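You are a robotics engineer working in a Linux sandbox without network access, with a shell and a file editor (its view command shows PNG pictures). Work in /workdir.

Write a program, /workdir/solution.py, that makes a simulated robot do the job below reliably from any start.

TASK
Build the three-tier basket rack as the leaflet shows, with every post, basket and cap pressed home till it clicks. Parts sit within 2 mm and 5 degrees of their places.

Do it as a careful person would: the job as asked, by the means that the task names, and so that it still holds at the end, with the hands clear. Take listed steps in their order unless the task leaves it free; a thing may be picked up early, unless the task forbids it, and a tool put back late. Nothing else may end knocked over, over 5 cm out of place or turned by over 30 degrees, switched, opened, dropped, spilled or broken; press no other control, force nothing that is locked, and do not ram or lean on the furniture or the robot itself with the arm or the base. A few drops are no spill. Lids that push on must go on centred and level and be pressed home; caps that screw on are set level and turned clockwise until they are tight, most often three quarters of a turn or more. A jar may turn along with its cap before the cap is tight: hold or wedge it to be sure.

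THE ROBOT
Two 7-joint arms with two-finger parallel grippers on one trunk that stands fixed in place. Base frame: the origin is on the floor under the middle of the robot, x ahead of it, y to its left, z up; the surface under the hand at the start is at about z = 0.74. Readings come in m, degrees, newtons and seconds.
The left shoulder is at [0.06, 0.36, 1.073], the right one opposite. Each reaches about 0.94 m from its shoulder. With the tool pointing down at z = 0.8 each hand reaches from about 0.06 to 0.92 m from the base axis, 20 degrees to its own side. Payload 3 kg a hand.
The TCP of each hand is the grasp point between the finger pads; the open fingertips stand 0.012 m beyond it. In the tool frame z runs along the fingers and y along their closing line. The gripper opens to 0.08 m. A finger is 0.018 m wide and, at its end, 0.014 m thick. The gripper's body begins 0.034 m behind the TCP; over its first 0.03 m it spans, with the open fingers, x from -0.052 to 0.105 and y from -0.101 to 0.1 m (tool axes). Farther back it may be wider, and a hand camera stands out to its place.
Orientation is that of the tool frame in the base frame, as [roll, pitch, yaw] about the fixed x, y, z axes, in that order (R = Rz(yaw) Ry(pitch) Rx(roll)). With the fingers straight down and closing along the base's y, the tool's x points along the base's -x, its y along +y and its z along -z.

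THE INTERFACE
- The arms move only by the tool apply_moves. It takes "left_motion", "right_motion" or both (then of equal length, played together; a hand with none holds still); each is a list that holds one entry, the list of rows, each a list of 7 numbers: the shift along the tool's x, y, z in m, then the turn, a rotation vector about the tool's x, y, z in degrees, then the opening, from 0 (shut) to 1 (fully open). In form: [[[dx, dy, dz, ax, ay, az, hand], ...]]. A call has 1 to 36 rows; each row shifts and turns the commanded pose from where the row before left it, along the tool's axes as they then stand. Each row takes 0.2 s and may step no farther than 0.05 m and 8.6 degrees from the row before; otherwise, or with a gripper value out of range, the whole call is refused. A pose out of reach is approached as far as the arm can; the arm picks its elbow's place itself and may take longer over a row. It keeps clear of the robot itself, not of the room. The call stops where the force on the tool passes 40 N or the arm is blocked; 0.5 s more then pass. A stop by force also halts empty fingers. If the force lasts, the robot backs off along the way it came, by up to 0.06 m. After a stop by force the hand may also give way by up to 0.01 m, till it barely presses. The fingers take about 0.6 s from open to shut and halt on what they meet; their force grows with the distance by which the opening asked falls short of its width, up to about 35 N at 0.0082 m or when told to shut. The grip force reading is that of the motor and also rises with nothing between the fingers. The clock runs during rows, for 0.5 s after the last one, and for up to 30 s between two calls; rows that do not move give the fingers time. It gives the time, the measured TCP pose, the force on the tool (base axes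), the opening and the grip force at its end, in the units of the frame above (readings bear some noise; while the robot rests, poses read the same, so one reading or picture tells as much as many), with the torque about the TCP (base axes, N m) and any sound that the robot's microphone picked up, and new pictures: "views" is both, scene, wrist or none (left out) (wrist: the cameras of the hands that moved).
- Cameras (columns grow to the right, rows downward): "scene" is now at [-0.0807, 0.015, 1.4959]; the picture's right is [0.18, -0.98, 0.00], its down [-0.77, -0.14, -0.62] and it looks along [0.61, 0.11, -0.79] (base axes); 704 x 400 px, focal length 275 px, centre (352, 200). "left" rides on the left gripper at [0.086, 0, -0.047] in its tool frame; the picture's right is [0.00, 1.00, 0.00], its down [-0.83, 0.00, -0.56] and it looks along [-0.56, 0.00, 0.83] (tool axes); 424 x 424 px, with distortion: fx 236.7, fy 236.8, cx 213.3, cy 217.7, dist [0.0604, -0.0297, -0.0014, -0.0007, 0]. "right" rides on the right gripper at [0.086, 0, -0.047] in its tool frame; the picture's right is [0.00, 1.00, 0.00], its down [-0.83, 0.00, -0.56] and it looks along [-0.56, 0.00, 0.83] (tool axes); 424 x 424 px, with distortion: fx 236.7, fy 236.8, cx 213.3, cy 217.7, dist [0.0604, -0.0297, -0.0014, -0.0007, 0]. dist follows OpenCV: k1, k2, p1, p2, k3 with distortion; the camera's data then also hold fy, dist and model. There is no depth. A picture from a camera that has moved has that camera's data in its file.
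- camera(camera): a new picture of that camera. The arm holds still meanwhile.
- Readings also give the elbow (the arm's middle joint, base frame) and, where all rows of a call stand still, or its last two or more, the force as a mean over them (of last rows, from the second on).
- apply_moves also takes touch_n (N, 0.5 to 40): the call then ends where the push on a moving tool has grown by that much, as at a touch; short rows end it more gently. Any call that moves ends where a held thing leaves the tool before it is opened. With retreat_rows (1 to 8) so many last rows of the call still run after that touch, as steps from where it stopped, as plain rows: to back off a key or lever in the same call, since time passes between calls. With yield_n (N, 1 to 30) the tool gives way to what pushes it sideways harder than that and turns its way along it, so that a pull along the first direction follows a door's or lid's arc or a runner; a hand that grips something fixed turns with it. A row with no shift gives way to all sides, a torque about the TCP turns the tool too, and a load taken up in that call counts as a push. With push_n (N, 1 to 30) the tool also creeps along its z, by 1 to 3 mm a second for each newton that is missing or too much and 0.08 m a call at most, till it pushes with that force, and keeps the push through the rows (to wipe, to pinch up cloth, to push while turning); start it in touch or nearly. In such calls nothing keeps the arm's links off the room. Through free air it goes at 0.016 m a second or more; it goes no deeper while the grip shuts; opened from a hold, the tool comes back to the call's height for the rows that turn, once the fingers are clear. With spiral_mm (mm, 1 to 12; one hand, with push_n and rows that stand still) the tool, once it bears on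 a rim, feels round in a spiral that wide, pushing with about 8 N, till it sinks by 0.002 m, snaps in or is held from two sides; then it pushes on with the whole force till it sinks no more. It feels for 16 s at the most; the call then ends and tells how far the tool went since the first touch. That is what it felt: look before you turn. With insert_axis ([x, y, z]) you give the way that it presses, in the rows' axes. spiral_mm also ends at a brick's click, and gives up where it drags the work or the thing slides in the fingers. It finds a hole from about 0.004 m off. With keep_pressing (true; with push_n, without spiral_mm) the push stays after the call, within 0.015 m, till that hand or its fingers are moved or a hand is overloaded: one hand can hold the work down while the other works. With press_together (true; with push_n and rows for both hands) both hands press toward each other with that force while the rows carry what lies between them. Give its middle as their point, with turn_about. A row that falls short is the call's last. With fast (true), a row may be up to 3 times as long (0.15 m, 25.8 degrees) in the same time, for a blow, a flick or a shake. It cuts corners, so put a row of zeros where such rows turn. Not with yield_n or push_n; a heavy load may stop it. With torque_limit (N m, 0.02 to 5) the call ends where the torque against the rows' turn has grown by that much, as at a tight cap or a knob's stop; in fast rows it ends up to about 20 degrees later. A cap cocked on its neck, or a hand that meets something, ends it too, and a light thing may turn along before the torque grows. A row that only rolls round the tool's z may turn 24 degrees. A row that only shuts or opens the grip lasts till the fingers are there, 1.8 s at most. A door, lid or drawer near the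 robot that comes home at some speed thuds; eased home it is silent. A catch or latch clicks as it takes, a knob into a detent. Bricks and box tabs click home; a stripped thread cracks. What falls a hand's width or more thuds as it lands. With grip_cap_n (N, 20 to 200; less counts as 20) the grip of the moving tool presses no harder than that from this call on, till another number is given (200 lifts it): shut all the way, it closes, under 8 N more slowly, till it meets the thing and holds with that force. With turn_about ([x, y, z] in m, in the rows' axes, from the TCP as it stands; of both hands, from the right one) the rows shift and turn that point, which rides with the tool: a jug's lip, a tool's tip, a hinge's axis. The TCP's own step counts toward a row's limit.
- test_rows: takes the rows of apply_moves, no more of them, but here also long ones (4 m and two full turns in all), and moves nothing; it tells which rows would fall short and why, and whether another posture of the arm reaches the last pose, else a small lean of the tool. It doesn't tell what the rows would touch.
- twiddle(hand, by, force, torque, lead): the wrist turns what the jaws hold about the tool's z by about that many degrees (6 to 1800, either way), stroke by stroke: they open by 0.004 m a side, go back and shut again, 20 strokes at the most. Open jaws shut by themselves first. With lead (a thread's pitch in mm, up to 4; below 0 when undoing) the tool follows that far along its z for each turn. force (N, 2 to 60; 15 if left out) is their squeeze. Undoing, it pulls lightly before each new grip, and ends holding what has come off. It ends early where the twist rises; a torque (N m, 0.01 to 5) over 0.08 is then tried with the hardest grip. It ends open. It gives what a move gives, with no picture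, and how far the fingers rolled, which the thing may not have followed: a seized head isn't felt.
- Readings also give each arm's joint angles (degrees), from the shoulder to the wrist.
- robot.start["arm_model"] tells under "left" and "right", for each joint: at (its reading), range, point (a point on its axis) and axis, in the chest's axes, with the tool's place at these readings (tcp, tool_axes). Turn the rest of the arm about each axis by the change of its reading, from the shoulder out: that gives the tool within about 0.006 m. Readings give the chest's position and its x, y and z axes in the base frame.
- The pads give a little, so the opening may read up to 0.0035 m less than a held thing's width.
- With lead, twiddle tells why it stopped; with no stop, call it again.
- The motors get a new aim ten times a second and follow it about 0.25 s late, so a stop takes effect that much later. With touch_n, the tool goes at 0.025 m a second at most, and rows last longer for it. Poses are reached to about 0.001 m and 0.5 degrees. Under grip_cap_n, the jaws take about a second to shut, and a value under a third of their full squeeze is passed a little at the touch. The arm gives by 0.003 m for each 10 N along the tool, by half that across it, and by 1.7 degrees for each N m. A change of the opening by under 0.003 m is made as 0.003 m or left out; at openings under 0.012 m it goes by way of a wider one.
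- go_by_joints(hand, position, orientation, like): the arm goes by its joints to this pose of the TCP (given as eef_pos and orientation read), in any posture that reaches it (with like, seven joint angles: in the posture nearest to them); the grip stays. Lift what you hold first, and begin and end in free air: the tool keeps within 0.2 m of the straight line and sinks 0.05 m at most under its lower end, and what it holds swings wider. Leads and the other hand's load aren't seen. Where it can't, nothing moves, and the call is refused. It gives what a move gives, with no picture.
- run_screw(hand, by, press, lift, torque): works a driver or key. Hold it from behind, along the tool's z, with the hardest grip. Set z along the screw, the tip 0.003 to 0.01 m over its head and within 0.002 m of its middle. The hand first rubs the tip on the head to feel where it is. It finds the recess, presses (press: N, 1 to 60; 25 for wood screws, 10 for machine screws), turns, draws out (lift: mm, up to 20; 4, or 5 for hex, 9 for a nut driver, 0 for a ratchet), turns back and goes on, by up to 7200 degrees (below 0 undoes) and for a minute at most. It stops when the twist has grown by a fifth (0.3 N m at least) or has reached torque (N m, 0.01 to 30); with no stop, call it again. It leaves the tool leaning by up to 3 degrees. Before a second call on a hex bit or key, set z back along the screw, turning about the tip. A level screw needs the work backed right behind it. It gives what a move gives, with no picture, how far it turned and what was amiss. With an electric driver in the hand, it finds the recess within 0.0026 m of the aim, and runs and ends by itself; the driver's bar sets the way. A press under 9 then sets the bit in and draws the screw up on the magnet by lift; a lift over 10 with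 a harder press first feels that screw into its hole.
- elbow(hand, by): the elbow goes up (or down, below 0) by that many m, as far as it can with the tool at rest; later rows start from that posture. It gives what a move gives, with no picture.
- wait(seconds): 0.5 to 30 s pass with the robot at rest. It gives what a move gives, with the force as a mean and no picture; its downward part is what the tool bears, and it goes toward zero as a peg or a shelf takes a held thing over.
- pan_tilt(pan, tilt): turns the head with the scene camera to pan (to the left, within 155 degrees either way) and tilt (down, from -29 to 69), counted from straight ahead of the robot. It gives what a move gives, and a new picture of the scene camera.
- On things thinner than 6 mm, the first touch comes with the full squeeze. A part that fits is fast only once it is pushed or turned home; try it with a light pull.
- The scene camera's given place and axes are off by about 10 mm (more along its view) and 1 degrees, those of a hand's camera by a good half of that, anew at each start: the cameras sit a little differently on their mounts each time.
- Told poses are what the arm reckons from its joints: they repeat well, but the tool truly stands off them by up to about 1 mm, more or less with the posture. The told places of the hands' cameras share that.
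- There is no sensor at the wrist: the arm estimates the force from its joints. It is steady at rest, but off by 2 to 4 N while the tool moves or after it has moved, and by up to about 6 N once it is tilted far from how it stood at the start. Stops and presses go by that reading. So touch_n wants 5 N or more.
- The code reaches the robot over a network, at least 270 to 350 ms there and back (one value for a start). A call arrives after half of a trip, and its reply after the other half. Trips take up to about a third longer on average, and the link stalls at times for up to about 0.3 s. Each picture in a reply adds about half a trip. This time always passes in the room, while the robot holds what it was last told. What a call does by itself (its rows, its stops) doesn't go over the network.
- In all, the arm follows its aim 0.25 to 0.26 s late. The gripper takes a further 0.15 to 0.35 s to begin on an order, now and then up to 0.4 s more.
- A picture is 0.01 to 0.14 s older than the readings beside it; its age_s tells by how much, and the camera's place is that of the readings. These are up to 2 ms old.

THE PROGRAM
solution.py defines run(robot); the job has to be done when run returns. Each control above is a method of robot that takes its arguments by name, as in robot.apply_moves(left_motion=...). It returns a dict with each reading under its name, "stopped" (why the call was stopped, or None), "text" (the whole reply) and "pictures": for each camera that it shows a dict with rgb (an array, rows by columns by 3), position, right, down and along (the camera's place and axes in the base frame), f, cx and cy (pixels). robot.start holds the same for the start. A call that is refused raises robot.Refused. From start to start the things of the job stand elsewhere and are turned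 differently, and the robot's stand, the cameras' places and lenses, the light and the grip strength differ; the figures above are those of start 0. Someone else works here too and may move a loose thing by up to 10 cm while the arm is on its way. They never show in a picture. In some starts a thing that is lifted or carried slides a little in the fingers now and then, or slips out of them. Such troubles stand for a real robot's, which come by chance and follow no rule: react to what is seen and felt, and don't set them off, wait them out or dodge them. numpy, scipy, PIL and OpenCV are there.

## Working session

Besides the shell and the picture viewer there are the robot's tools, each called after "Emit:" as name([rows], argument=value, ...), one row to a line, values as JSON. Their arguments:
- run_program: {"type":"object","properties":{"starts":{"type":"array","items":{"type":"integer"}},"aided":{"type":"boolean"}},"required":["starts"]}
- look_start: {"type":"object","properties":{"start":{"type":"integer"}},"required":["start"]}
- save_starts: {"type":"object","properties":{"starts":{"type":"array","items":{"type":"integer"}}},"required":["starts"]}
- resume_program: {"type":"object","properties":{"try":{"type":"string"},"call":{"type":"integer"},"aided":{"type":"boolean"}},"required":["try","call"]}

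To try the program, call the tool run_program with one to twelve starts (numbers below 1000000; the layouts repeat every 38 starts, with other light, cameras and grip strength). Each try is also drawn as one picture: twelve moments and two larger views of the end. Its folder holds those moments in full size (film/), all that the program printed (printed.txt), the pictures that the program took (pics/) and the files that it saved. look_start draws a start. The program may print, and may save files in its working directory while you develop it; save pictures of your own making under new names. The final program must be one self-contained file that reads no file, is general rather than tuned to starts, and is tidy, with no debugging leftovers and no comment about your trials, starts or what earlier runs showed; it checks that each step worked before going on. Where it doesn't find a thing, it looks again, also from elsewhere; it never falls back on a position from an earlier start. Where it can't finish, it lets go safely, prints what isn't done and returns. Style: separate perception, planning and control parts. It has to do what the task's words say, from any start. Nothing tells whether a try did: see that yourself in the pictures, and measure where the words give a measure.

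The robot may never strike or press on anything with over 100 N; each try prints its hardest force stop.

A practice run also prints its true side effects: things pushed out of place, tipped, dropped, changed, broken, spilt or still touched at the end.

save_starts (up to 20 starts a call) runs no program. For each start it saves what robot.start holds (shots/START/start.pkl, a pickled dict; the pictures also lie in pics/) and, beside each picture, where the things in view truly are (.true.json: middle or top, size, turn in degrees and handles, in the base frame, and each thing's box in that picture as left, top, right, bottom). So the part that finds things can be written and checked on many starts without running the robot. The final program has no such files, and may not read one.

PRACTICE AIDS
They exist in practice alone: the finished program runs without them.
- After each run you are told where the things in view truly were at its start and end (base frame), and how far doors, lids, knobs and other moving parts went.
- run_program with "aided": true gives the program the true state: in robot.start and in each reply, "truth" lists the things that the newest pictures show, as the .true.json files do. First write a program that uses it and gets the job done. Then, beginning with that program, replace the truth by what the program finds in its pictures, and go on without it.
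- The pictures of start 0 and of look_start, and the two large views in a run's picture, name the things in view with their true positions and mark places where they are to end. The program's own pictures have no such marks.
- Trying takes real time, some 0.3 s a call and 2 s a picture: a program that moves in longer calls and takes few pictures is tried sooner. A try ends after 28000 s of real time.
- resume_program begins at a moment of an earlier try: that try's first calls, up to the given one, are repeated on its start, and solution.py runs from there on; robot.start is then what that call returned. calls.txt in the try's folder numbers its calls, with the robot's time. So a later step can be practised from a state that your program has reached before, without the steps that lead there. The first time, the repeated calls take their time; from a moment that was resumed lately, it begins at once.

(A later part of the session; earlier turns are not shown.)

```bash
cd /workdir/dev; cat src/40_job.py
```

```text
# ======================================================================================
# Control: the job
# ======================================================================================

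TOUCH, PRESS = 6, 24            # newtons
MOST_STEPS, MOST_TROUBLES = 110, 14
MOST_TROUBLES = 4  #DBG


class Builder:
    """Does the leaflet's steps in turn, and picks up from where things are after a trouble."""

    def __init__(self, robot):
        self.world = World()
        self.arms = {name: Arm(robot, name) for name in SIDES}
        self.first_views = [View(robot.start['pictures'][name], arm) for name, arm in self.arms.items()
                            if name in robot.start['pictures']]
        self.calibrated = set()
        self.surveys = 0
        self.surveyed = False

    def build(self):
        troubles = 0
        for _ in range(MOST_STEPS):
            if not self.world.next_kind() or troubles >= MOST_TROUBLES:
                break
            try:
                self.next_step()
            except Trouble as trouble:
                print(f'Trying again: {trouble}.')
                log('TROUBLE')  #DBG
                troubles += 1
                self.surveyed = self.surveyed and not isinstance(trouble, Missing)
                self.get_clear()

    def next_step(self):
        dump('state', [], world=plain(self.world), surveyed=self.surveyed, arms={n: (a.mount, plain(a.load), a.held_gap, a.aim, a.opening) for n, a in self.arms.items()})  #DBG
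        kind = self.world.next_kind()
        arm = next((arm for arm in self.arms.values() if arm.load), None)
        if arm:
            self.fit(arm) if arm.load.kind == kind and self.surveyed else self.put_aside(arm)
        elif not self.surveyed:
            self.survey()
        elif self.world.unpressed:
            self.press_basket()
        else:
            self.fetch(kind)

    # ---- Getting about ------------------------------------------------------------------

    def travel(self, arm, goal, pivot=(0, 0, 0)):
        for other in self.arms.values():
            if other is not arm:
                self.park(other)
        self.go(arm, goal, pivot)

    def go(self, arm, goal, pivot=(0, 0, 0)):
        arm.move(*plan_route(self.world, arm.name, arm.aim, goal, arm.opening, arm.load, pivot), pivot=pivot)

    def park(self, arm):
        place = parking_pose(self.world, arm.name)
        if difference(arm.aim, place)[0] > 0.02:
            self.go(arm, place)
            arm.untwist()

    def get_clear(self):
        """Raises the hands off whatever they were at."""
        for arm in self.arms.values():
            with contextlib.suppress(Trouble):
                height = min(0.08, self.world.table + 0.36 - arm.aim[2, 3])
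                if height > 0.01:
                    arm.move(within_reach(arm.name, shifted(arm.aim, height * UP)), step=0.02)

    def view_from(self, arm, pose, opening=0.06):
        if not arm.load:
            arm.opening = opening
        self.travel(arm, within_reach(arm.name, pose))
        return arm.look()

    # ---- Looking ------------------------------------------------------------------------

    def survey(self):
        """Looks over the whole table from above; at first, also calibrates the cameras."""
        world, views, self.first_views = self.world, self.first_views, []
        self.surveys += 1
        if not world.boards:
            views += [self.view_from(arm, opening_view(world, arm.name, self.surveys), FULL_GAP)
                      for arm in self.arms.values()]
        area = work_area(world, views)
        if area is None:
            raise Missing('the baskets were not found')
        for arm in self.arms.values():
            views += [self.view_from(arm, pose, FULL_GAP) for pose in survey_views(world, arm.name, area, self.surveys)]
            if arm.name not in self.calibrated:
                self.calibrate(arm, rough_basket(views, 'blue', world.table))
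        for view in views:
            view.update()
        read_table(views, world)
        log('survey', {k: len(world.parts(k)) for k in POINTS}, 'table', round(world.table, 4), 'edge', world.front_edge)  #DBG
        dump('survey', views, world=plain(world))  #DBG
        if not world.boards:
            raise Missing('the boards with the parts were not found')
        self.surveyed = True

    def calibrate(self, arm, guess):
        """Finds how the hand camera really sits, from views of the blue basket's floor."""
        if guess is None:
            raise Missing('the blue basket was not found')
        sightings = []
        for pose in calibration_views(arm.name, guess):
            arm.opening = FULL_GAP
            arm.move(pose) if sightings else self.travel(arm, pose)
            sighting = search_basket(arm.look(), 'blue', guess)
            if sighting:
                sightings.append(sighting)
                guess = level_frame((*sighting.pose[:2, 3], guess[2, 3]), yaw_of(sighting.pose))
        if len(sightings) < 4:
            raise Missing('the blue basket was not seen well enough')
        mount, pose, miss = solve_mount(sightings, self.world.table + FOOT_HEIGHT, 0.003 if self.calibrated else 0.01)
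        log('calibrated', arm.name, len(sightings), round(miss, 2), mount.round(4), fmt(pose))  #DBG
        if miss > 1.5:
            raise Missing('the blue basket moved while it was looked at')
        share = 0.5 if self.calibrated else 1.0
        self.world.table += share * (pose[2, 3] - FOOT_HEIGHT - self.world.table)
        arm.mount = mount
        self.calibrated.add(arm.name)

    def locate(self, part, views):
        """Renews a loose part's pose from views taken close to it."""
        pose = sight_loose(self.world, part, views)
        dump('locate', views, part=plain(part), result=pose)  #DBG
        log('   locate', part.kind, fmt(part.pose), '->', pose is not None and fmt(pose))  #DBG
        if pose is None:
            self.world.doubted.append(part)
            raise Missing(f'the {name_of(part.kind)} is not where it was')
        part.pose, part.inspected = pose, True

    def inspect(self, part):
        """Looks at a part from where its pose shows best."""
        plan = plan_inspection(self.world, part)
        if plan is None:
            self.world.doubted.append(part)
            raise Missing(f'the {name_of(part.kind)} cannot be looked at')
        name, poses = plan
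        self.locate(part, [self.view_from(self.arms[name], pose) for pose in poses])

    def locate_rack(self, view):
        """Renews the rack's pose. True if the rack had stayed about where it was."""
        before = self.world.rack
        sighting = search_basket(view, COLOURS[self.world.tiers - 1], before, level=True)
        dump('rack', [view], before=before, tiers=self.world.tiers, result=sighting and sighting.pose)  #DBG
        if sighting is None:
            raise Trouble('the rack was not seen')
        self.world.rack = sighting.pose
        log('   rack', len(sighting.holes), fmt(sighting.pose))  #DBG
        distance, angle = difference(before, sighting.pose)
        return distance < 0.015 and angle < 8

    def locate_load(self, arm, view):
        pose = sight_load(view, arm.load)
        dump('load', [view], part=plain(arm.load), result=pose)  #DBG
        if pose is None:
            log('   load not seen')  #DBG
        else:
            arm.load.pose = pose

    # ---- Picking up and putting down ----------------------------------------------------

    def fetch(self, kind):
        """Gets the next part into a hand, or first moves a cap that is in the rack's way."""
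        world = self.world
        if kind == 'blue':
            world.site = plan_rack_place(world)
            log('site', fmt(world.site), 'caps in the way', len(caps_in_the_way(world)))  #DBG
        for cap in caps_in_the_way(world) if world.tiers < 3 else ():
            if not cap.inspected:
                return self.inspect(cap)
            if plan_grasp(world, cap):
                return self.put_aside(self.pick_up(cap)[0])
        part = choose_part(world, kind)
        if part is None:
            world.doubted.clear()
            raise Missing(f'no {name_of(kind)} was found')
        arm, purpose = self.pick_up(part)
        if purpose != 'fit':
            self.put_aside(arm)

    def pick_up(self, part):
        """Takes a part. Returns the arm that holds it, and whether it is held ready to fit."""
        world = self.world
        log('pick', part.kind, fmt(part.pose))  #DBG
        if needs_inspection(part):
            self.inspect(part)
        for _ in range(4):
            planned = plan_grasp(world, part)
            if planned is None:
                world.doubted.append(part)
                raise Missing(f'the {name_of(part.kind)} cannot be grasped')
            arm = self.arms[planned.arm]
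            log('   grasp', planned.arm, planned.purpose, round(planned.cost, 2), tool_angles(planned.tool).round(), round(reach_margin(planned.arm, planned.tool), 3))  #DBG
            self.locate(part, [self.view_from(arm, planned.tool @ frame((0, 0, -HOVER)), planned.opening)])
            grasp = follow_grasp(world, part, planned)
            if grasp and self.reach_for(arm, part, grasp):
                break
        else:
            raise Missing(f'the {name_of(part.kind)} does not stay in place')
        if not arm.grip(part, grasp.width):
            arm.set_opening(grasp.opening)
            raise Missing(f'the fingers missed the {name_of(part.kind)}')
        world.loose.remove(part)
        if part.kind in SPIGOTS:
            arm.load.pose = between_the_pads(arm.load)
        arm.rise(0.025, step=0.01)
        if grasp.purpose == 'hand over':
            arm = self.hand_over(arm)
        return arm, grasp.purpose

    def reach_for(self, arm, part, grasp):
        """Puts the open fingers round a part. False, with the hand drawn back, if that failed."""
        before = part.pose
        arm.move(grasp.tool @ frame((0, 0, -0.036)))
        if arm.feel(grasp.tool, 8, step=0.004):
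            log('   touched at', fmt(inverse(grasp.tool) @ arm.pose))  #DBG
        arrived = difference(arm.pose, grasp.tool)[0] < 0.004
        if arrived and part.kind in COLOURS:
            self.locate(part, [arm.look()])
            distance, angle = difference(before, part.pose)
            arrived = distance < 0.006 and angle < 4
        if not arrived:
            arm.move(grasp.tool @ frame((0, 0, -HOVER)))
        return arrived

    def hand_over(self, giver):
        """Turns a part round by passing it to the other hand."""
        taker = next(arm for arm in self.arms.values() if arm is not giver)
        kind = giver.load.kind
        log('hand over')  #DBG
        offer, take = plan_hand_over(self.world, giver.name, giver.load)
        self.travel(giver, offer)
        self.locate_load(giver, giver.look())
        offer, take = plan_hand_over(self.world, giver.name, giver.load)
        giver.move(offer)
        taker.opening = 0.04
        self.go(taker, take @ frame((0, 0, -0.12)))
        taker.move(take @ frame((0, 0, -0.035)))
        taker.look()  #DBG
        taker.feel(take, 8, step=0.004)
        held = taker.grip(Part(kind, giver.pose @ giver.load.pose), WIDTHS[kind])
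        if held:
            taker.load.pose = between_the_pads(taker.load)
            giver.release()
        else:
            taker.set_opening(0.04)
        for arm in (giver, taker) if held else (taker,):
            arm.move(arm.aim @ frame((0, 0, -0.12)))
        if not held:
            raise Trouble(f'the other hand missed the {name_of(kind)}')
        return taker

    def put_aside(self, arm):
        """Stands the held part on a clear spot; a basket or divider goes back where it was."""
        if arm.load.kind in SPIGOTS:
            self.locate_load(arm, arm.look())
        tool = plan_setting_down(self.world, arm.name, arm.load) if arm.load.kind in SPIGOTS else arm.taken_at
        if tool is None:
            raise Trouble(f'there is no room to put the {name_of(arm.load.kind)} down')
        log('put aside', arm.name, fmt(tool @ arm.load.pose), tool_angles(tool).round())  #DBG
        self.world.loose.append(self.set_down(arm, tool))

    def set_down(self, arm, tool):
        self.travel(arm, shifted(tool, 0.012 * UP))
        arm.push_down(0.018, TOUCH)
        log('   down at', fmt(inverse(tool) @ arm.pose))  #DBG
        if arm.pose[2, 3] > tool[2, 3] + 0.007 and tool is not arm.taken_at:
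            raise Missing(f'something lies where the {name_of(arm.load.kind)} was to stand')
        part = arm.release()
        arm.move(arm.aim @ frame((0, 0, -0.04)), step=0.02)
        return part

    # ---- Fitting ------------------------------------------------------------------------

    def fit(self, arm):
        kind = arm.load.kind
        log('fit', kind, arm.name)  #DBG
        if kind == 'blue':
            self.lay_base(arm)
        elif kind in COLOURS:
            self.stack_basket(arm)
        elif kind == 'divider':
            self.slot_divider(arm)
        else:
            self.plug_in(arm)

    def lay_base(self, arm):
        world = self.world
        self.locate_load(arm, arm.look())
        basket = self.set_down(arm, basket_placing(arm.name, arm.load.pose, world.site)[0])
        world.add_tier(basket.pose)
        arm.rise(0.04)
        self.locate_rack(arm.look())

    def hover_over(self, arm, place, height):
        """Brings the held part over its place, and measures both in one picture."""
        for _ in range(3):
            cost, home = plan_fitting(self.world, arm.name, arm.load.kind, arm.load.pose, place)
            if not np.isfinite(cost):
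                break
            view = self.view_from(arm, shifted(home, height * UP))
            self.locate_load(arm, view)
            if self.locate_rack(view.past(arm.load)):
                return refit(self.world, arm.load, place, home)
        raise Trouble(f'the place of the {name_of(arm.load.kind)} is out of reach')

    def seek_seat(self, arm, home, start, seated):
        """Lowers the held part from the height `start` over its home. True if it got below `seated`."""
        arm.approach(shifted(home, start * UP))
        for radius in (0.0018, 0.0028, None):
            arm.feel(at_height(arm.aim, home[2, 3] - 0.004), TOUCH, step=0.002)
            log('   poke', fmt(inverse(home @ arm.load.pose) @ arm.pose @ arm.load.pose), arm.force)  #DBG
            if arm.pose[2, 3] < home[2, 3] + seated:
                return True
            if radius:
                arm.circle(radius)
        return False

    def plug_in(self, arm):
        """Puts the held post or cap into a socket and presses it home."""
        world, kind = self.world, arm.load.kind
        cost, socket = best_place(world, arm.name, kind, arm.load.pose)
        if not np.isfinite(cost):
            return self.put_aside(arm)
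        for _ in range(3):
            home = self.hover_over(arm, socket, 0.04 if kind == 'post' else 0.085)
            clicks = arm.clicks
            if self.seek_seat(arm, home, SPIGOTS[kind] + 0.004, SPIGOTS[kind] - 0.004):
                break
            arm.rise(0.02)
        else:
            self.put_aside(arm)
            raise Trouble(f'the {kind} does not enter its socket')
        for force in (PRESS - 4, PRESS + 6):
            if arm.clicks == clicks:
                arm.push_down(0.03, force, step=0.002)
                log('   press', force, fmt(inverse(home @ arm.load.pose) @ arm.pose @ arm.load.pose), arm.gap)  #DBG
        if arm.clicks == clicks:
            arm.rise(0.03)
            raise Trouble(f'the {kind} did not click')
        arm.release()
        world.filled.append(socket)
        arm.rise(0.04)

    def stack_basket(self, arm):
        """Sets the held basket onto the four posts."""
        world = self.world
        for _ in range(4):
            home = self.hover_with_basket(arm)
            if self.seek_seat(arm, home, 0.0145, 0.0065):
                break
            arm.move(at_height(arm.aim, home[2, 3] + PEEK_HEIGHT))
        else:
            raise Trouble(f'the {name_of(arm.load.kind)} does not go onto the posts')
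        world.add_tier(arm.release().pose)
        world.unpressed = True
        arm.rise(0.05)

    def hover_with_basket(self, arm):
        """Measures the held basket and the one below in one picture; gives the tool's pose at home."""
        world = self.world
        for _ in range(3):
            home, _ = basket_placing(arm.name, arm.load.pose, world.next_tier())
            view = self.view_from(arm, peeking_pose(home, arm.load))
            self.locate_load(arm, view)
            log('   held', fmt(arm.load.pose))  #DBG
            if self.locate_rack(view.past(arm.load)):
                home, _ = basket_placing(arm.name, arm.load.pose, world.next_tier())
                arm.move(shifted(home, PEEK_HEIGHT * UP))
                return home
        raise Trouble('the rack does not stay in place')

    def press_basket(self):
        """Presses the top basket home in the middle of its floor, with shut fingers."""
        world = self.world
        name, tool = plan_pressing(world, [arm.name for arm in sorted(self.arms.values(), key=lambda arm: abs(arm.aim[1, 3]))])
        arm = self.arms[name]
        if not self.locate_rack(self.view_from(arm, shifted(tool, 0.11 * UP), 0.0)):
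            return
        clicks = arm.clicks
        arm.move(shifted(plan_pressing(world, [name])[1], 0.012 * UP))
        for force in (PRESS, PRESS + 8):
            if arm.clicks == clicks:
                arm.push_down(0.045, force, step=0.002)
                log('   press basket', force, fmt(arm.pose))  #DBG
        arm.rise(0.1, step=0.04)
        if arm.clicks == clicks:
            raise Trouble(f'the {name_of(COLOURS[world.tiers - 1])} did not click')
        world.unpressed = False

    def slot_divider(self, arm):
        """Slides the held divider down its slots."""
        world = self.world
        cost, slot = best_place(world, arm.name, 'divider', arm.load.pose)
        if not np.isfinite(cost):
            return self.put_aside(arm)
        for _ in range(3):
            home = self.hover_over(arm, slot, 0.075)
            if self.seek_seat(arm, home, 0.042, 0.003):
                view = arm.look()
                self.locate_load(arm, view)
                self.locate_rack(view.past(arm.load))
                log('   in slot', fmt(inverse(world.seat('divider', slot)) @ arm.pose @ arm.load.pose))  #DBG
                if off_slot(world, slot, arm.pose @ arm.load.pose) < 0.0022:
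                    break
            arm.move(at_height(arm.aim, home[2, 3] + 0.06), step=0.02)
        else:
            raise Trouble('the divider does not go into its slots')
        arm.release()
        world.slotted.append(slot)
        arm.rise(0.06)

    def finish(self):
        """Lets go of anything that is still held, and takes the hands away."""
        for arm in self.arms.values():
            with contextlib.suppress(Trouble):
                if arm.load:
                    self.put_aside(arm)
            with contextlib.suppress(Trouble):
                self.park(arm)


def run(robot):
    builder = Builder(robot)
    global BUILDER; BUILDER = builder  #DBG
    try:
        builder.build()
    except robot.Refused as refusal:
        print(f'The robot refused a call: {refusal}')
    builder.finish()
    left_to_do = builder.world.left_to_do()
    print('Not done: ' + ', '.join(left_to_do) + '.' if left_to_do else 'The rack is built.')
```

```bash
cd /workdir/dev; cat src/22_plans.py src/20_reach.py
```

```text
@dataclass
class Grasp:
    """A way to take a part, and what can be done with the part when it is held so."""
    tool: np.ndarray
    opening: float
    width: float
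    purpose: str                                        # 'fit', 'hand over' or 'set down'
    cost: float
    arm: str = None


def turned_tools(part, leans, rolls=(0,), turn=0):
    """Tool orientations, at the origin, whose fingers close across the axis of a post or cap."""
    axis = part.pose[:3, 2]
    if abs(axis[2]) > 0.95:
        yaws, rolls = np.arange(-180, 180, 15), (0,)
    else:
        yaws = np.degrees(np.arctan2(axis[1], axis[0])) + turn + np.array([0, 180])
    return [(tool_pose((0, 0, 0), yaw, lean, roll), wrap(yaw), lean)
            for yaw in yaws for lean in leans for roll in rolls]


def pads_on(world, tool, point, opening):
    """The tool with the middle of its pads on the point, or as near as the ground allows."""
    tool = shifted(tool, point) @ frame((0, 0, -0.003))
    return shifted(tool, max(0.0, 0.002 - height_over_ground(world, tool, hand_boxes(opening)[:2])) * UP)


def righting_lean(axis_in_tool):
    """The tool's lean that stands a held part's axis upright, or upside down if that is nearer."""
    return wrap(np.degrees(np.arctan2(-axis_in_tool[0], axis_in_tool[2])), 180)


def post_grasps(world, part):
    if tilt_of(part.pose) < 15:
        top = transform(part.pose, (POST_LENGTH - POST_GRIP) * UP)
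        return [Grasp(shifted(tool, top), 0.036, WIDTHS['post'], 'fit', abs(yaw) / 90)
                for tool, yaw, _ in turned_tools(part, [0])]
    grasps = []
    for tool, _, lean in turned_tools(part, (0, 15, 30)):
        top_is_free = tool[:3, 0] @ part.pose[:3, 2] < 0 and lean == 0
        grasps.append(Grasp(pads_on(world, tool, transform(part.pose, 0.028 * UP), 0.032), 0.032, WIDTHS['post'],
                            'hand over' if top_is_free else 'set down', 0 if top_is_free else 4 + lean / 15))
    return grasps


def cap_grasps(world, part):
    tilt, axis, grasps = tilt_of(part.pose), part.pose[:3, 2], []
    if tilt < 15:
        for tool, yaw, lean in turned_tools(part, (0, 15, 30, 42, -10, -18)):
            tool = shifted(tool, transform(part.pose, CAP_GRIP * UP))
            grasps.append(Grasp(tool, 0.036, WIDTHS['cap'], 'fit' if lean == 0 else 'set down',
                                abs(yaw) / 180 + (lean != 0) * 3 + abs(lean) / 15))
        return grasps
    for tool, _, lean in turned_tools(part, (-18, -9, 0, 10, 20, 30, 40), (0, 8, -8)):
        seen_from_tool = tool[:3, :3].T @ axis
        needed = righting_lean(seen_from_tool)
        left_over = abs(needed - np.clip(needed, *SETTING_LEANS))
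        wrong_way_up = (seen_from_tool[2] > 0) != (tilt > 110)
        cost = (9 if wrong_way_up else left_over / 10) + abs(lean) / 60 + 4 * (tilt > 110) \
            + abs(tool_angles(tool)[2]) / 4
        grasps.append(Grasp(pads_on(world, tool, transform(part.pose, 0.016 * UP), 0.036),
                            0.036, WIDTHS['cap'], 'set down', cost))
    if tilt < 110:
        grasps += [Grasp(pads_on(world, tool, part.middle, 0.04), 0.04, 0.0225, 'set down', 14)
                   for tool, _, _ in turned_tools(part, (0, 20, -15), turn=90)]
    else:
        for tool, yaw, _ in turned_tools(part, (0, 180 - tilt) if tilt < 165 else (0,)):
            if tool[:3, 2] @ axis > 0.96:
                tool = shifted(tool, part.pose[:3, 3]) @ frame((0, 0, -STEM_GRIP))
                grasps.append(Grasp(tool, 0.030, WIDTHS['stem'], 'hand over', abs(yaw) / 180))
    return grasps


def divider_grasps(world, part):
    top = transform(part.pose, DIVIDER_GRIP * UP)
    return [Grasp(tool_pose(top, yaw), 0.022, WIDTHS['divider'], 'fit', abs(wrap(yaw + 60 * np.sign(top[1]))) / 180)
            for yaw in yaw_of(part.pose) + np.array([0, 180])]


def basket_grasps(world, part):
    """Across the middle of a long rim, leaning along it if need be."""
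    return [Grasp(part.pose @ tool_pose((along, wall * RIM_MIDDLE, RIM_GRIP + abs(lean) * 5e-5), yaw, lean),
                  0.032, WIDTHS['rim'], 'fit', abs(lean) / 12 + abs(along) * 30)
            for wall in (1, -1) for yaw in (0, 180) for lean in (0, 10, -10, 20, -20)
            for along in (0, 0.012, -0.012)]


def rate_grasps(world, part, arms, without=()):
    """The possible grasps of a part by these arms, the best first."""
    choices = {'post': post_grasps, 'cap': cap_grasps, 'divider': divider_grasps}.get(part.kind, basket_grasps)
    points, own, rated = world.obstacles([part, *without]), part.points(), []
    points = points[np.abs(points - part.middle).max(1) < 0.45]
    for grasp, arm in itertools.product(choices(world, part), arms):
        cost = pose_cost(world, arm, grasp.tool, grasp.opening, points)
        if np.isfinite(cost) and box_distance(hand_boxes(grasp.opening)[4:], grasp.tool, own) > 0.005:
            rated.append(replace(grasp, cost=grasp.cost + cost, arm=arm))
    return sorted(rated, key=lambda grasp: grasp.cost)


def basket_placing(arm, held, target):
    """The tool pose that puts a held basket on the target, either way round, and its cost."""
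    tools = [target @ level_frame((0, 0, 0), turn) @ inverse(held) for turn in (0, 180)]
    reach, tool = max(((min(reach_margin(arm, tool), reach_margin(arm, shifted(tool, 0.05 * UP))), tool)
                       for tool in tools), key=lambda item: item[0])
    return tool, 2 * (1 - ramp(reach, 0, 0.06)) if reach > 0 else np.inf


def plan_basket_grasp(world, part, target, without=()):
    """The best grasp from which the basket can also be put on the target, or None."""
    rated = [(grasp.cost + basket_placing(grasp.arm, inverse(grasp.tool) @ part.pose, target)[1], grasp)
             for grasp in rate_grasps(world, part, SIDES, without)]
    cost, grasp = min(rated, key=lambda item: item[0], default=(np.inf, None))
    return grasp if np.isfinite(cost) else None


def footprint_distance(pose, points):
    """The level distance of points from a basket's outline."""
    beyond = np.abs(transform(inverse(pose), points)[..., :2]) - BASKET_HALF
    return np.linalg.norm(np.maximum(beyond, 0), axis=-1)


def plan_rack_place(world):
    """A place between the boards where both arms reach the rack and have room beside it."""
    middle = world.middle
    tall = np.vstack([part.points() for part in world.parts('post') + world.parts('divider')] + [world.scenery])
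    baskets = np.vstack([part.points() for part in world.parts('pink') + world.parts('yellow')] + [world.scenery])
    caps = np.array([part.middle for part in world.parts('cap')]).reshape(-1, 3)
    hemmed_in = np.array([not rate_grasps(world, cap, SIDES) for cap in world.parts('cap')])
    outline_points = np.pad(box(-BASKET_HALF, BASKET_HALF), ((0, 0), (0, 1)))
    choices = []
    for x, y in itertools.product(np.arange(max(0.35, world.front_edge + 0.105), 0.78, 0.015),
                                  middle[1] + np.arange(-0.04, 0.041, 0.01)):
        pose = level_frame((x, y, world.table + FOOT_HEIGHT), 90)
        tops = [tool_pose(socket + 0.28 * UP) for socket in transform(pose, SOCKETS)]
        reach = np.array([[reach_margin(arm, top) for arm in SIDES] for top in tops])
        to_caps, to_baskets = footprint_distance(pose, caps), footprint_distance(pose, baskets).min(initial=1.0)
        cost = (40 * np.maximum(0.03 - reach.max(1), 0).sum() + 0.3 * (reach < 0).sum()
                + 100 * max(0.0, world.board_depth(transform(pose, outline_points)).max() + 0.015)
                + 40 * max(0.0, 0.09 - footprint_distance(pose, tall).min(initial=1.0))
                + 100 * max(0.0, 0.03 - to_baskets) + 100 * (to_baskets < 0.012)
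                + 0.7 * (to_caps < CAP_ROOM).sum() + 200 * np.maximum(0.06 - to_caps, 0) @ hemmed_in
                + 5 * abs(y - middle[1]) + abs(x - 0.5) + 20 * max(0.0, 0.42 - x))
        choices.append((cost, pose))
    log('site cost', min(choice[0] for choice in choices))  #DBG
    return min(choices, key=lambda choice: choice[0])[1]


def plan_fitting(world, arm, kind, held, place):
    """The tool pose at which a held part is home, with the camera over the basket: (cost, pose)."""
    seat = world.seat(kind, place)
    inward = -20 * np.sign(seat[1, 3] - world.rack[1, 3])
    choices = []
    for turn in (0, 180) if kind == 'divider' else np.arange(0, 360, 10):
        tool = seat @ level_frame((0, 0, 0), turn) @ inverse(held)
        reach = min(reach_margin(arm, tool), reach_margin(arm, shifted(tool, 0.04 * UP)))
        cost = abs(wrap(tool_angles(tool)[0] - inward)) / 90 + 1 - ramp(reach, 0, 0.03)
        choices.append((cost if reach > 0 else np.inf, tool))
    return min(choices, key=lambda choice: choice[0])


def best_place(world, arm, kind, held):
    """The open socket or slot that this arm should fill next, and its cost: own side first."""
    choices = [(np.inf, None)]
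    for place in world.open_places(kind):
        x, y = world.seat(kind, place)[:2, 3] - world.rack[:2, 3]
        cost = plan_fitting(world, arm, kind, held, place)[0]
        own_side = y * SIDES[arm] > 0
        choices.append((0.1 * cost - x if own_side else cost + 5 + x, place))
    return min(choices, key=lambda choice: choice[0])


def needs_inspection(part):
    return not part.inspected and part.kind in ('cap', 'divider')


def plan_inspection(world, part):
    """An arm and its tool poses: one facing a divider, or two that see a cap unhidden."""
    if part.kind == 'divider':
        arm = max(SIDES, key=lambda arm: SIDES[arm] * part.middle[1])
        return arm, [tool_pose(part.pose[:3, 3] + 0.125 * UP, wrap(yaw_of(part.pose) + 90, 180))]
    points = world.obstacles([part])
    points = points[np.abs(points - part.middle).max(1) < 0.45]
    choices = []
    for arm, yaw, (ahead, above) in itertools.product(SIDES, np.arange(-180, 180, 20),
                                                      ((0.02, 0.09), (0.02, 0.13), (-0.04, 0.13), (0.07, 0.13))):
        tool = tool_pose(part.middle, yaw) @ frame((ahead, 0, -above))
        cost = pose_cost(world, arm, tool, 0.06, points, least_room=0.01)
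        if np.isfinite(cost):
            camera = transform(tool, CAMERA_PLACE)
            sight_line = part.middle + np.outer(np.linspace(-0.12, 1, 20), camera - part.middle)
            hidden = 1 - ramp(cKDTree(points).query(sight_line)[0].min(), 0.01, 0.025)
            floor_behind = sight_line[0, 0] - 0.02 < world.front_edge
            choices.append((cost + 3 * hidden + 2 * floor_behind + 8 * above + abs(yaw) / 300
                            + 10 * abs(ahead - 0.02), arm, yaw, tool))
    pairs = [(first[0] + second[0], first[1], [first[3], second[3]])
             for first, second in itertools.combinations(choices, 2)
             if first[1] == second[1] and 55 < abs(wrap(first[2] - second[2])) < 125]
    return min(pairs, key=lambda pair: pair[0])[1:] if pairs else None


def plan_setting_down(world, arm, load):
    """A tool pose that stands the load on a clear, flat spot from where it can be fitted."""
    points = world.obstacles()
    rack = world.rack if world.tiers else world.site
    next_arms = fitting_arms(world, load.kind) or list(SIDES)
    spots = plane_grid(MAP_LOW, MAP_HIGH, 0.015, world.table).reshape(-1, 3)
    depth = world.board_depth(spots)
    flat = cv2.erode(world.bare.astype(np.uint8), np.ones((17, 17)))
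    spots = spots[((depth > 0.025) | ((depth < -0.02) & (map_values(flat, spots) > 0.99)))
                  & (spots[:, 0] > world.front_edge + 0.045) & (footprint_distance(rack, spots) > CAP_ROOM + 0.02)
                  & (np.abs(spots[:, 1] - world.middle[1]) < WORK_WIDTH - 0.02)]
    room = cKDTree(points[:, :2]).query(spots[:, :2])[0]
    spots, room = spots[room > 0.03], room[room > 0.03]
    reach = np.array([min(reach_margin(arm, tool), max(reach_margin(other, tool) for other in next_arms))
                      for tool in map(tool_pose, spots + 0.05 * UP)])
    costs = (3 * (1 - ramp(room, 0.03, 0.09)) + 3 * (1 - ramp(reach, 0, 0.1))
             + 2 * (1 - ramp(spots[:, 0] - world.front_edge, 0.045, 0.1))
             + 2 * (1 - ramp(footprint_distance(rack, spots), CAP_ROOM, 0.2))
             + 3 * np.linalg.norm(spots - rack[:3, 3], axis=1))
    axis = load.pose[:3, 2]
    stays_lying = abs(axis[1]) > 0.5 or (load.kind != 'cap' and abs(axis[2]) < 0.3)
    lean = 0.0 if stays_lying else np.clip(righting_lean(axis), *SETTING_LEANS)
    choices = []
    for tried, number in enumerate(np.argsort(costs + 100 * (reach < 0))[:200]):
        if tried >= 25 and np.isfinite(min(choice[0] for choice in choices)):
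            break
        for yaw in np.arange(-180, 180, 30):
            tool = tool_pose((0, 0, 0), yaw, lean)
            body = transform(tool, np.vstack(load.bodies()))
            tool = shifted(tool, np.r_[spots[number, :2] - body[:, :2].mean(0),
                                       world.ground(spots[number]) - body[:, 2].min()])
            cost = pose_cost(world, arm, tool, 0.036, points, least_room=0.008)
            choices.append((cost + costs[number] + abs(wrap(yaw + 45 * SIDES[arm])) / 180, tool))
    cost, tool = min(choices, key=lambda choice: choice[0], default=(np.inf, None))
    return tool if np.isfinite(cost) else None


def plan_hand_over(world, giver, load):
    """Tool poses of both hands, with the top of the giver's load pointing at the other hand."""
    side = SIDES[giver]
    taker = tool_pose((0.5, -0.02 * side, world.table + 0.41), -90 * side, 90)
    part = taker @ STANDARD_HOLDS[load.kind]
    tools = [part @ level_frame((0, 0, 0), turn) @ inverse(load.pose) for turn in np.arange(0, 360, 2)]
    return max(tools, key=lambda tool: tool[2, 0] - tool[2, 2]), taker


def fitting_arms(world, kind):
    """The arms that reach an open place for this kind of part; both, if its turn has not come."""
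    if kind != world.next_kind() or kind in COLOURS:
        return list(SIDES)
    return [arm for arm in SIDES if np.isfinite(best_place(world, arm, kind, STANDARD_HOLDS[kind])[0])]


def plan_grasp(world, part):
    """The grasp that brings a part nearest to being fitted, or None."""
    if part.kind in COLOURS:
        return plan_basket_grasp(world, part, world.next_tier())
    grasps = rate_grasps(world, part, SIDES)
    if part.kind == world.next_kind():
        costs = {arm: best_place(world, arm, part.kind, STANDARD_HOLDS[part.kind])[0] for arm in SIDES}
        grasps = [replace(grasp, cost=grasp.cost + min(10, costs[grasp.arm] if grasp.purpose == 'fit' else 10))
                  for grasp in grasps]
    return min(grasps, key=lambda grasp: grasp.cost, default=None)


def follow_grasp(world, part, planned):
    """The grasp nearest to the planned one for the part's renewed pose; None if that is far off."""
    choices = [(*difference(grasp.tool, planned.tool), grasp) for grasp in rate_grasps(world, part, [planned.arm])]
    return min((choice for choice in choices if choice[0] < 0.025 and choice[1] < 12),
               key=lambda choice: choice[0] + 0.002 * choice[1], default=[None])[-1]


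def choose_part(world, kind):
    """The loose part to take next: an easy one, but first those that are in the way of later steps."""
    parts = world.parts(kind)
    if kind in COLOURS:
        return next(iter(parts), None)
    ahead = [plan_basket_grasp(world, basket, world.next_tier(), parts) for basket in world.parts('pink')]

    def cost(part):
        grasp = plan_grasp(world, part)
        aloofness = sum(8 * min(0.3, np.linalg.norm(part.middle - later.tool[:3, 3])) for later in ahead if later)
        aloofness += 50 * min(0.15, footprint_distance(world.rack, part.middle)) * (world.tiers == 1)
        return (grasp.cost if grasp else 50) + aloofness - 2 * part.inspected

    return min(parts, key=cost, default=None)


def caps_in_the_way(world):
    """The caps that will be hard to get at once the rack has grown beside them."""
    rack = world.rack if world.tiers else world.site
    return [cap for cap in world.parts('cap') if footprint_distance(rack, cap.middle) < CAP_ROOM]


def between_the_pads(load):
    """A gripped post's or cap's pose in the tool frame, once the flat pads have lined it up."""
    axis = load.pose[:3, 2]
    return centred(load.kind, load.middle * [1, 0, 1], unit(axis * [1, abs(axis[1]) > 0.7, 1]))


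def refit(world, load, place, tool):
    """The tool pose nearest to the given one at which the load is home."""
    seat = world.seat(load.kind, place)
    turn = yaw_of(inverse(seat) @ tool @ load.pose)
    if load.kind == 'divider':
        turn -= wrap(turn, 180)
    return seat @ level_frame((0, 0, 0), turn) @ inverse(load.pose)


def off_slot(world, slot, pose):
    """How far to the side of its slots the worse end of a divider is."""
    ends = transform(inverse(world.seat('divider', slot)) @ pose, [(0.055, 0, 0.025), (-0.055, 0, 0.025)])
    return np.abs(ends[:, 1]).max()


def peeking_pose(home, load):
    """Above a basket's home and to the side, so that the camera also sees the floor below."""
    return shifted(home, PEEK_HEIGHT * UP + 0.125 * unit(home[:3, :3] @ (load.pose[:3, 3] * [0, 1, 0])) * [1, 1, 0])


def plan_pressing(world, arms):
    """The first arm that can press on the top basket's floor, and its tool pose at the touch."""
    point = transform(world.rack, (FLOOR_HALF_THICKNESS + FINGERTIP) * UP)
    tool = tool_pose(point, wrap(yaw_of(world.rack) + 90, 180))
    return next((arm for arm in arms if reach_margin(arm, shifted(tool, 0.05 * UP)) > 0.02),
                max(arms, key=lambda arm: reach_margin(arm, tool))), tool


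def parking_pose(world, arm):
    y = world.middle[1] + 0.46 * SIDES[arm] if world.boards else 0.4 * SIDES[arm]
    return tool_pose((0.42, y, world.table + 0.38))


def easy_joints(arm, pose):
    """Rough joint angles, with the elbow straight up, for a pose like the parking pose."""
    x, y = pose[:2, 3] - SHOULDERS[arm][:2]
    inward = -SIDES[arm] * np.degrees(np.arctan2(y, x))
    return [inward, -35.0, 0.0, 144.0, 0.0, 70.0, inward]


def opening_view(world, arm, attempt):
    """A tool pose that overlooks one side of the table; each attempt takes another."""
    x, y = ((0.52, 0.2), (0.36, 0.28), (0.6, 0.42))[attempt % 3]
    return tool_pose((x, y * SIDES[arm], world.table + 0.38))


def work_area(world, views):
    """The point between the two dividers' places, or None if nothing was found to go by."""
    if world.boards:
        return world.middle[:2]
    found = [rough_basket(views, colour, world.table) for colour in COLOURS[1:]]
    found = [pose[:2, 3] for pose in found if pose is not None]
    if not found:
        return None
    x, y = np.mean(found, 0)
    return np.array([x - 0.21, y if len(found) == 2 else y - 0.3 * np.sign(y)])


def survey_views(world, arm, area, attempt):
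    """Tool poses high over one side of the work area, a little different at each attempt."""
    offset = (0.03, 0.0, -0.03)[attempt % 3]
    return [tool_pose((max(0.3, area[0] + x + offset), area[1] + (y + offset) * SIDES[arm], world.table + 0.38), 0, lean)
            for x, y, lean in ((-0.04, 0.47, 10), (0.15, 0.4, 0), (-0.06, 0.28, 10), (-0.04, 0.08, 10), (0.15, 0.12, 0))]


def calibration_views(arm, basket):
    """Tool poses that look at a basket from different sides."""
    return [within_reach(arm, tool_pose(basket[:3, 3], yaw * SIDES[arm], lean) @ frame((0, 0, -0.17)))
            for yaw, lean in ((40, 15), (0, 0), (-45, 25), (-90, 0), (-120, 25), (-165, 10))]


# ======================================================================================
# Planning
# ======================================================================================

SHORTEST_STRETCH, LONGEST_STRETCH = 0.185, 0.705
EASY_STRETCH = 0.23             # nearer to the shoulder than this, the elbow has to swing aside
WORK_WIDTH = 0.55               # the hands stay this near the middle between the boards
HOVER = 0.07                    # how far short of a grasp the last look is taken
PEEK_HEIGHT = 0.05              # at this height over its home a basket's floor clears the posts
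CAP_ROOM = 0.09                 # a cap nearer than this to the rack is hard to pick up
SETTING_LEANS = (-20, 42)       # how far the tool can lean with its fingers at the table

# Where the tool's point is put: below a post's top, and above the other parts' own frames.
POST_GRIP, CAP_GRIP, STEM_GRIP, DIVIDER_GRIP, RIM_GRIP = 0.012, 0.0235, 0.004, 0.046, 0.0425
WIDTHS = {'post': 0.0162, 'cap': 0.0205, 'stem': 0.0132, 'divider': 0.0015, 'rim': 0.014}
STANDARD_HOLDS = {kind: inverse(tool_pose(height * UP)) for kind, height in
                  (('post', POST_LENGTH - POST_GRIP), ('cap', CAP_GRIP), ('divider', DIVIDER_GRIP))}


def wrist_middle(arm, pose):
    """The tool yaw at which the wrist's last joint is in the middle of its range."""
    x, y = pose[:2, 3] - SHOULDERS[arm][:2]
    return np.degrees(np.arctan2(y, x)) - 45 * SIDES[arm]


def wrist_angles(arm, pose):
    """Yaw, lean and roll, with the yaw counted the way round that the wrist can turn."""
    angles = tool_angles(pose)
    middle = wrist_middle(arm, pose) if np.hypot(*angles[1:]) < 60 else 0.0
    angles[0] = middle + wrap(angles[0] - middle)
    return angles


def stretch(arm, pose):
    """The distance from the shoulder to the wrist."""
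    along = pose[:3, 2]
    wrist = pose[:3, 3] - 0.207 * along - SHOULDERS[arm]
    return np.linalg.norm(wrist - 0.088 * unit(wrist - along * (wrist @ along)))


def elbow_swing(arm, pose, elbow):
    """How far the elbow stands outward of the upright plane through shoulder and wrist."""
    wrist = transform(pose, (0, 0, -0.207)) - SHOULDERS[arm]
    return SIDES[arm] * unit(np.cross(UP, wrist)) @ (elbow - SHOULDERS[arm])


def reach_margin(arm, pose):
    """How much farther the arm could go at this pose; negative where it cannot get there."""
    distance = stretch(arm, pose)
    spare_turn = 150 - abs(wrap(tool_angles(pose)[0] - wrist_middle(arm, pose)))
    return min(LONGEST_STRETCH - distance, distance - SHORTEST_STRETCH, spare_turn * 0.003)


def within_reach(arm, pose, *reached):
    """The pose, moved level toward or away from the shoulder as far as the arm demands.

    The arm is taken to manage whatever stretch it has at the poses in `reached`.
    """
    known = [stretch(arm, other) for other in reached]
    shortest, longest = min([EASY_STRETCH, *known]) - 0.002, max([LONGEST_STRETCH, *known]) + 0.002
    for _ in range(4):
        distance = stretch(arm, pose)
        excess = distance - np.clip(distance, shortest, longest)
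        pose = shifted(pose, excess * unit((SHOULDERS[arm] - pose[:3, 3]) * [1, 1, 0]))
    return pose
```

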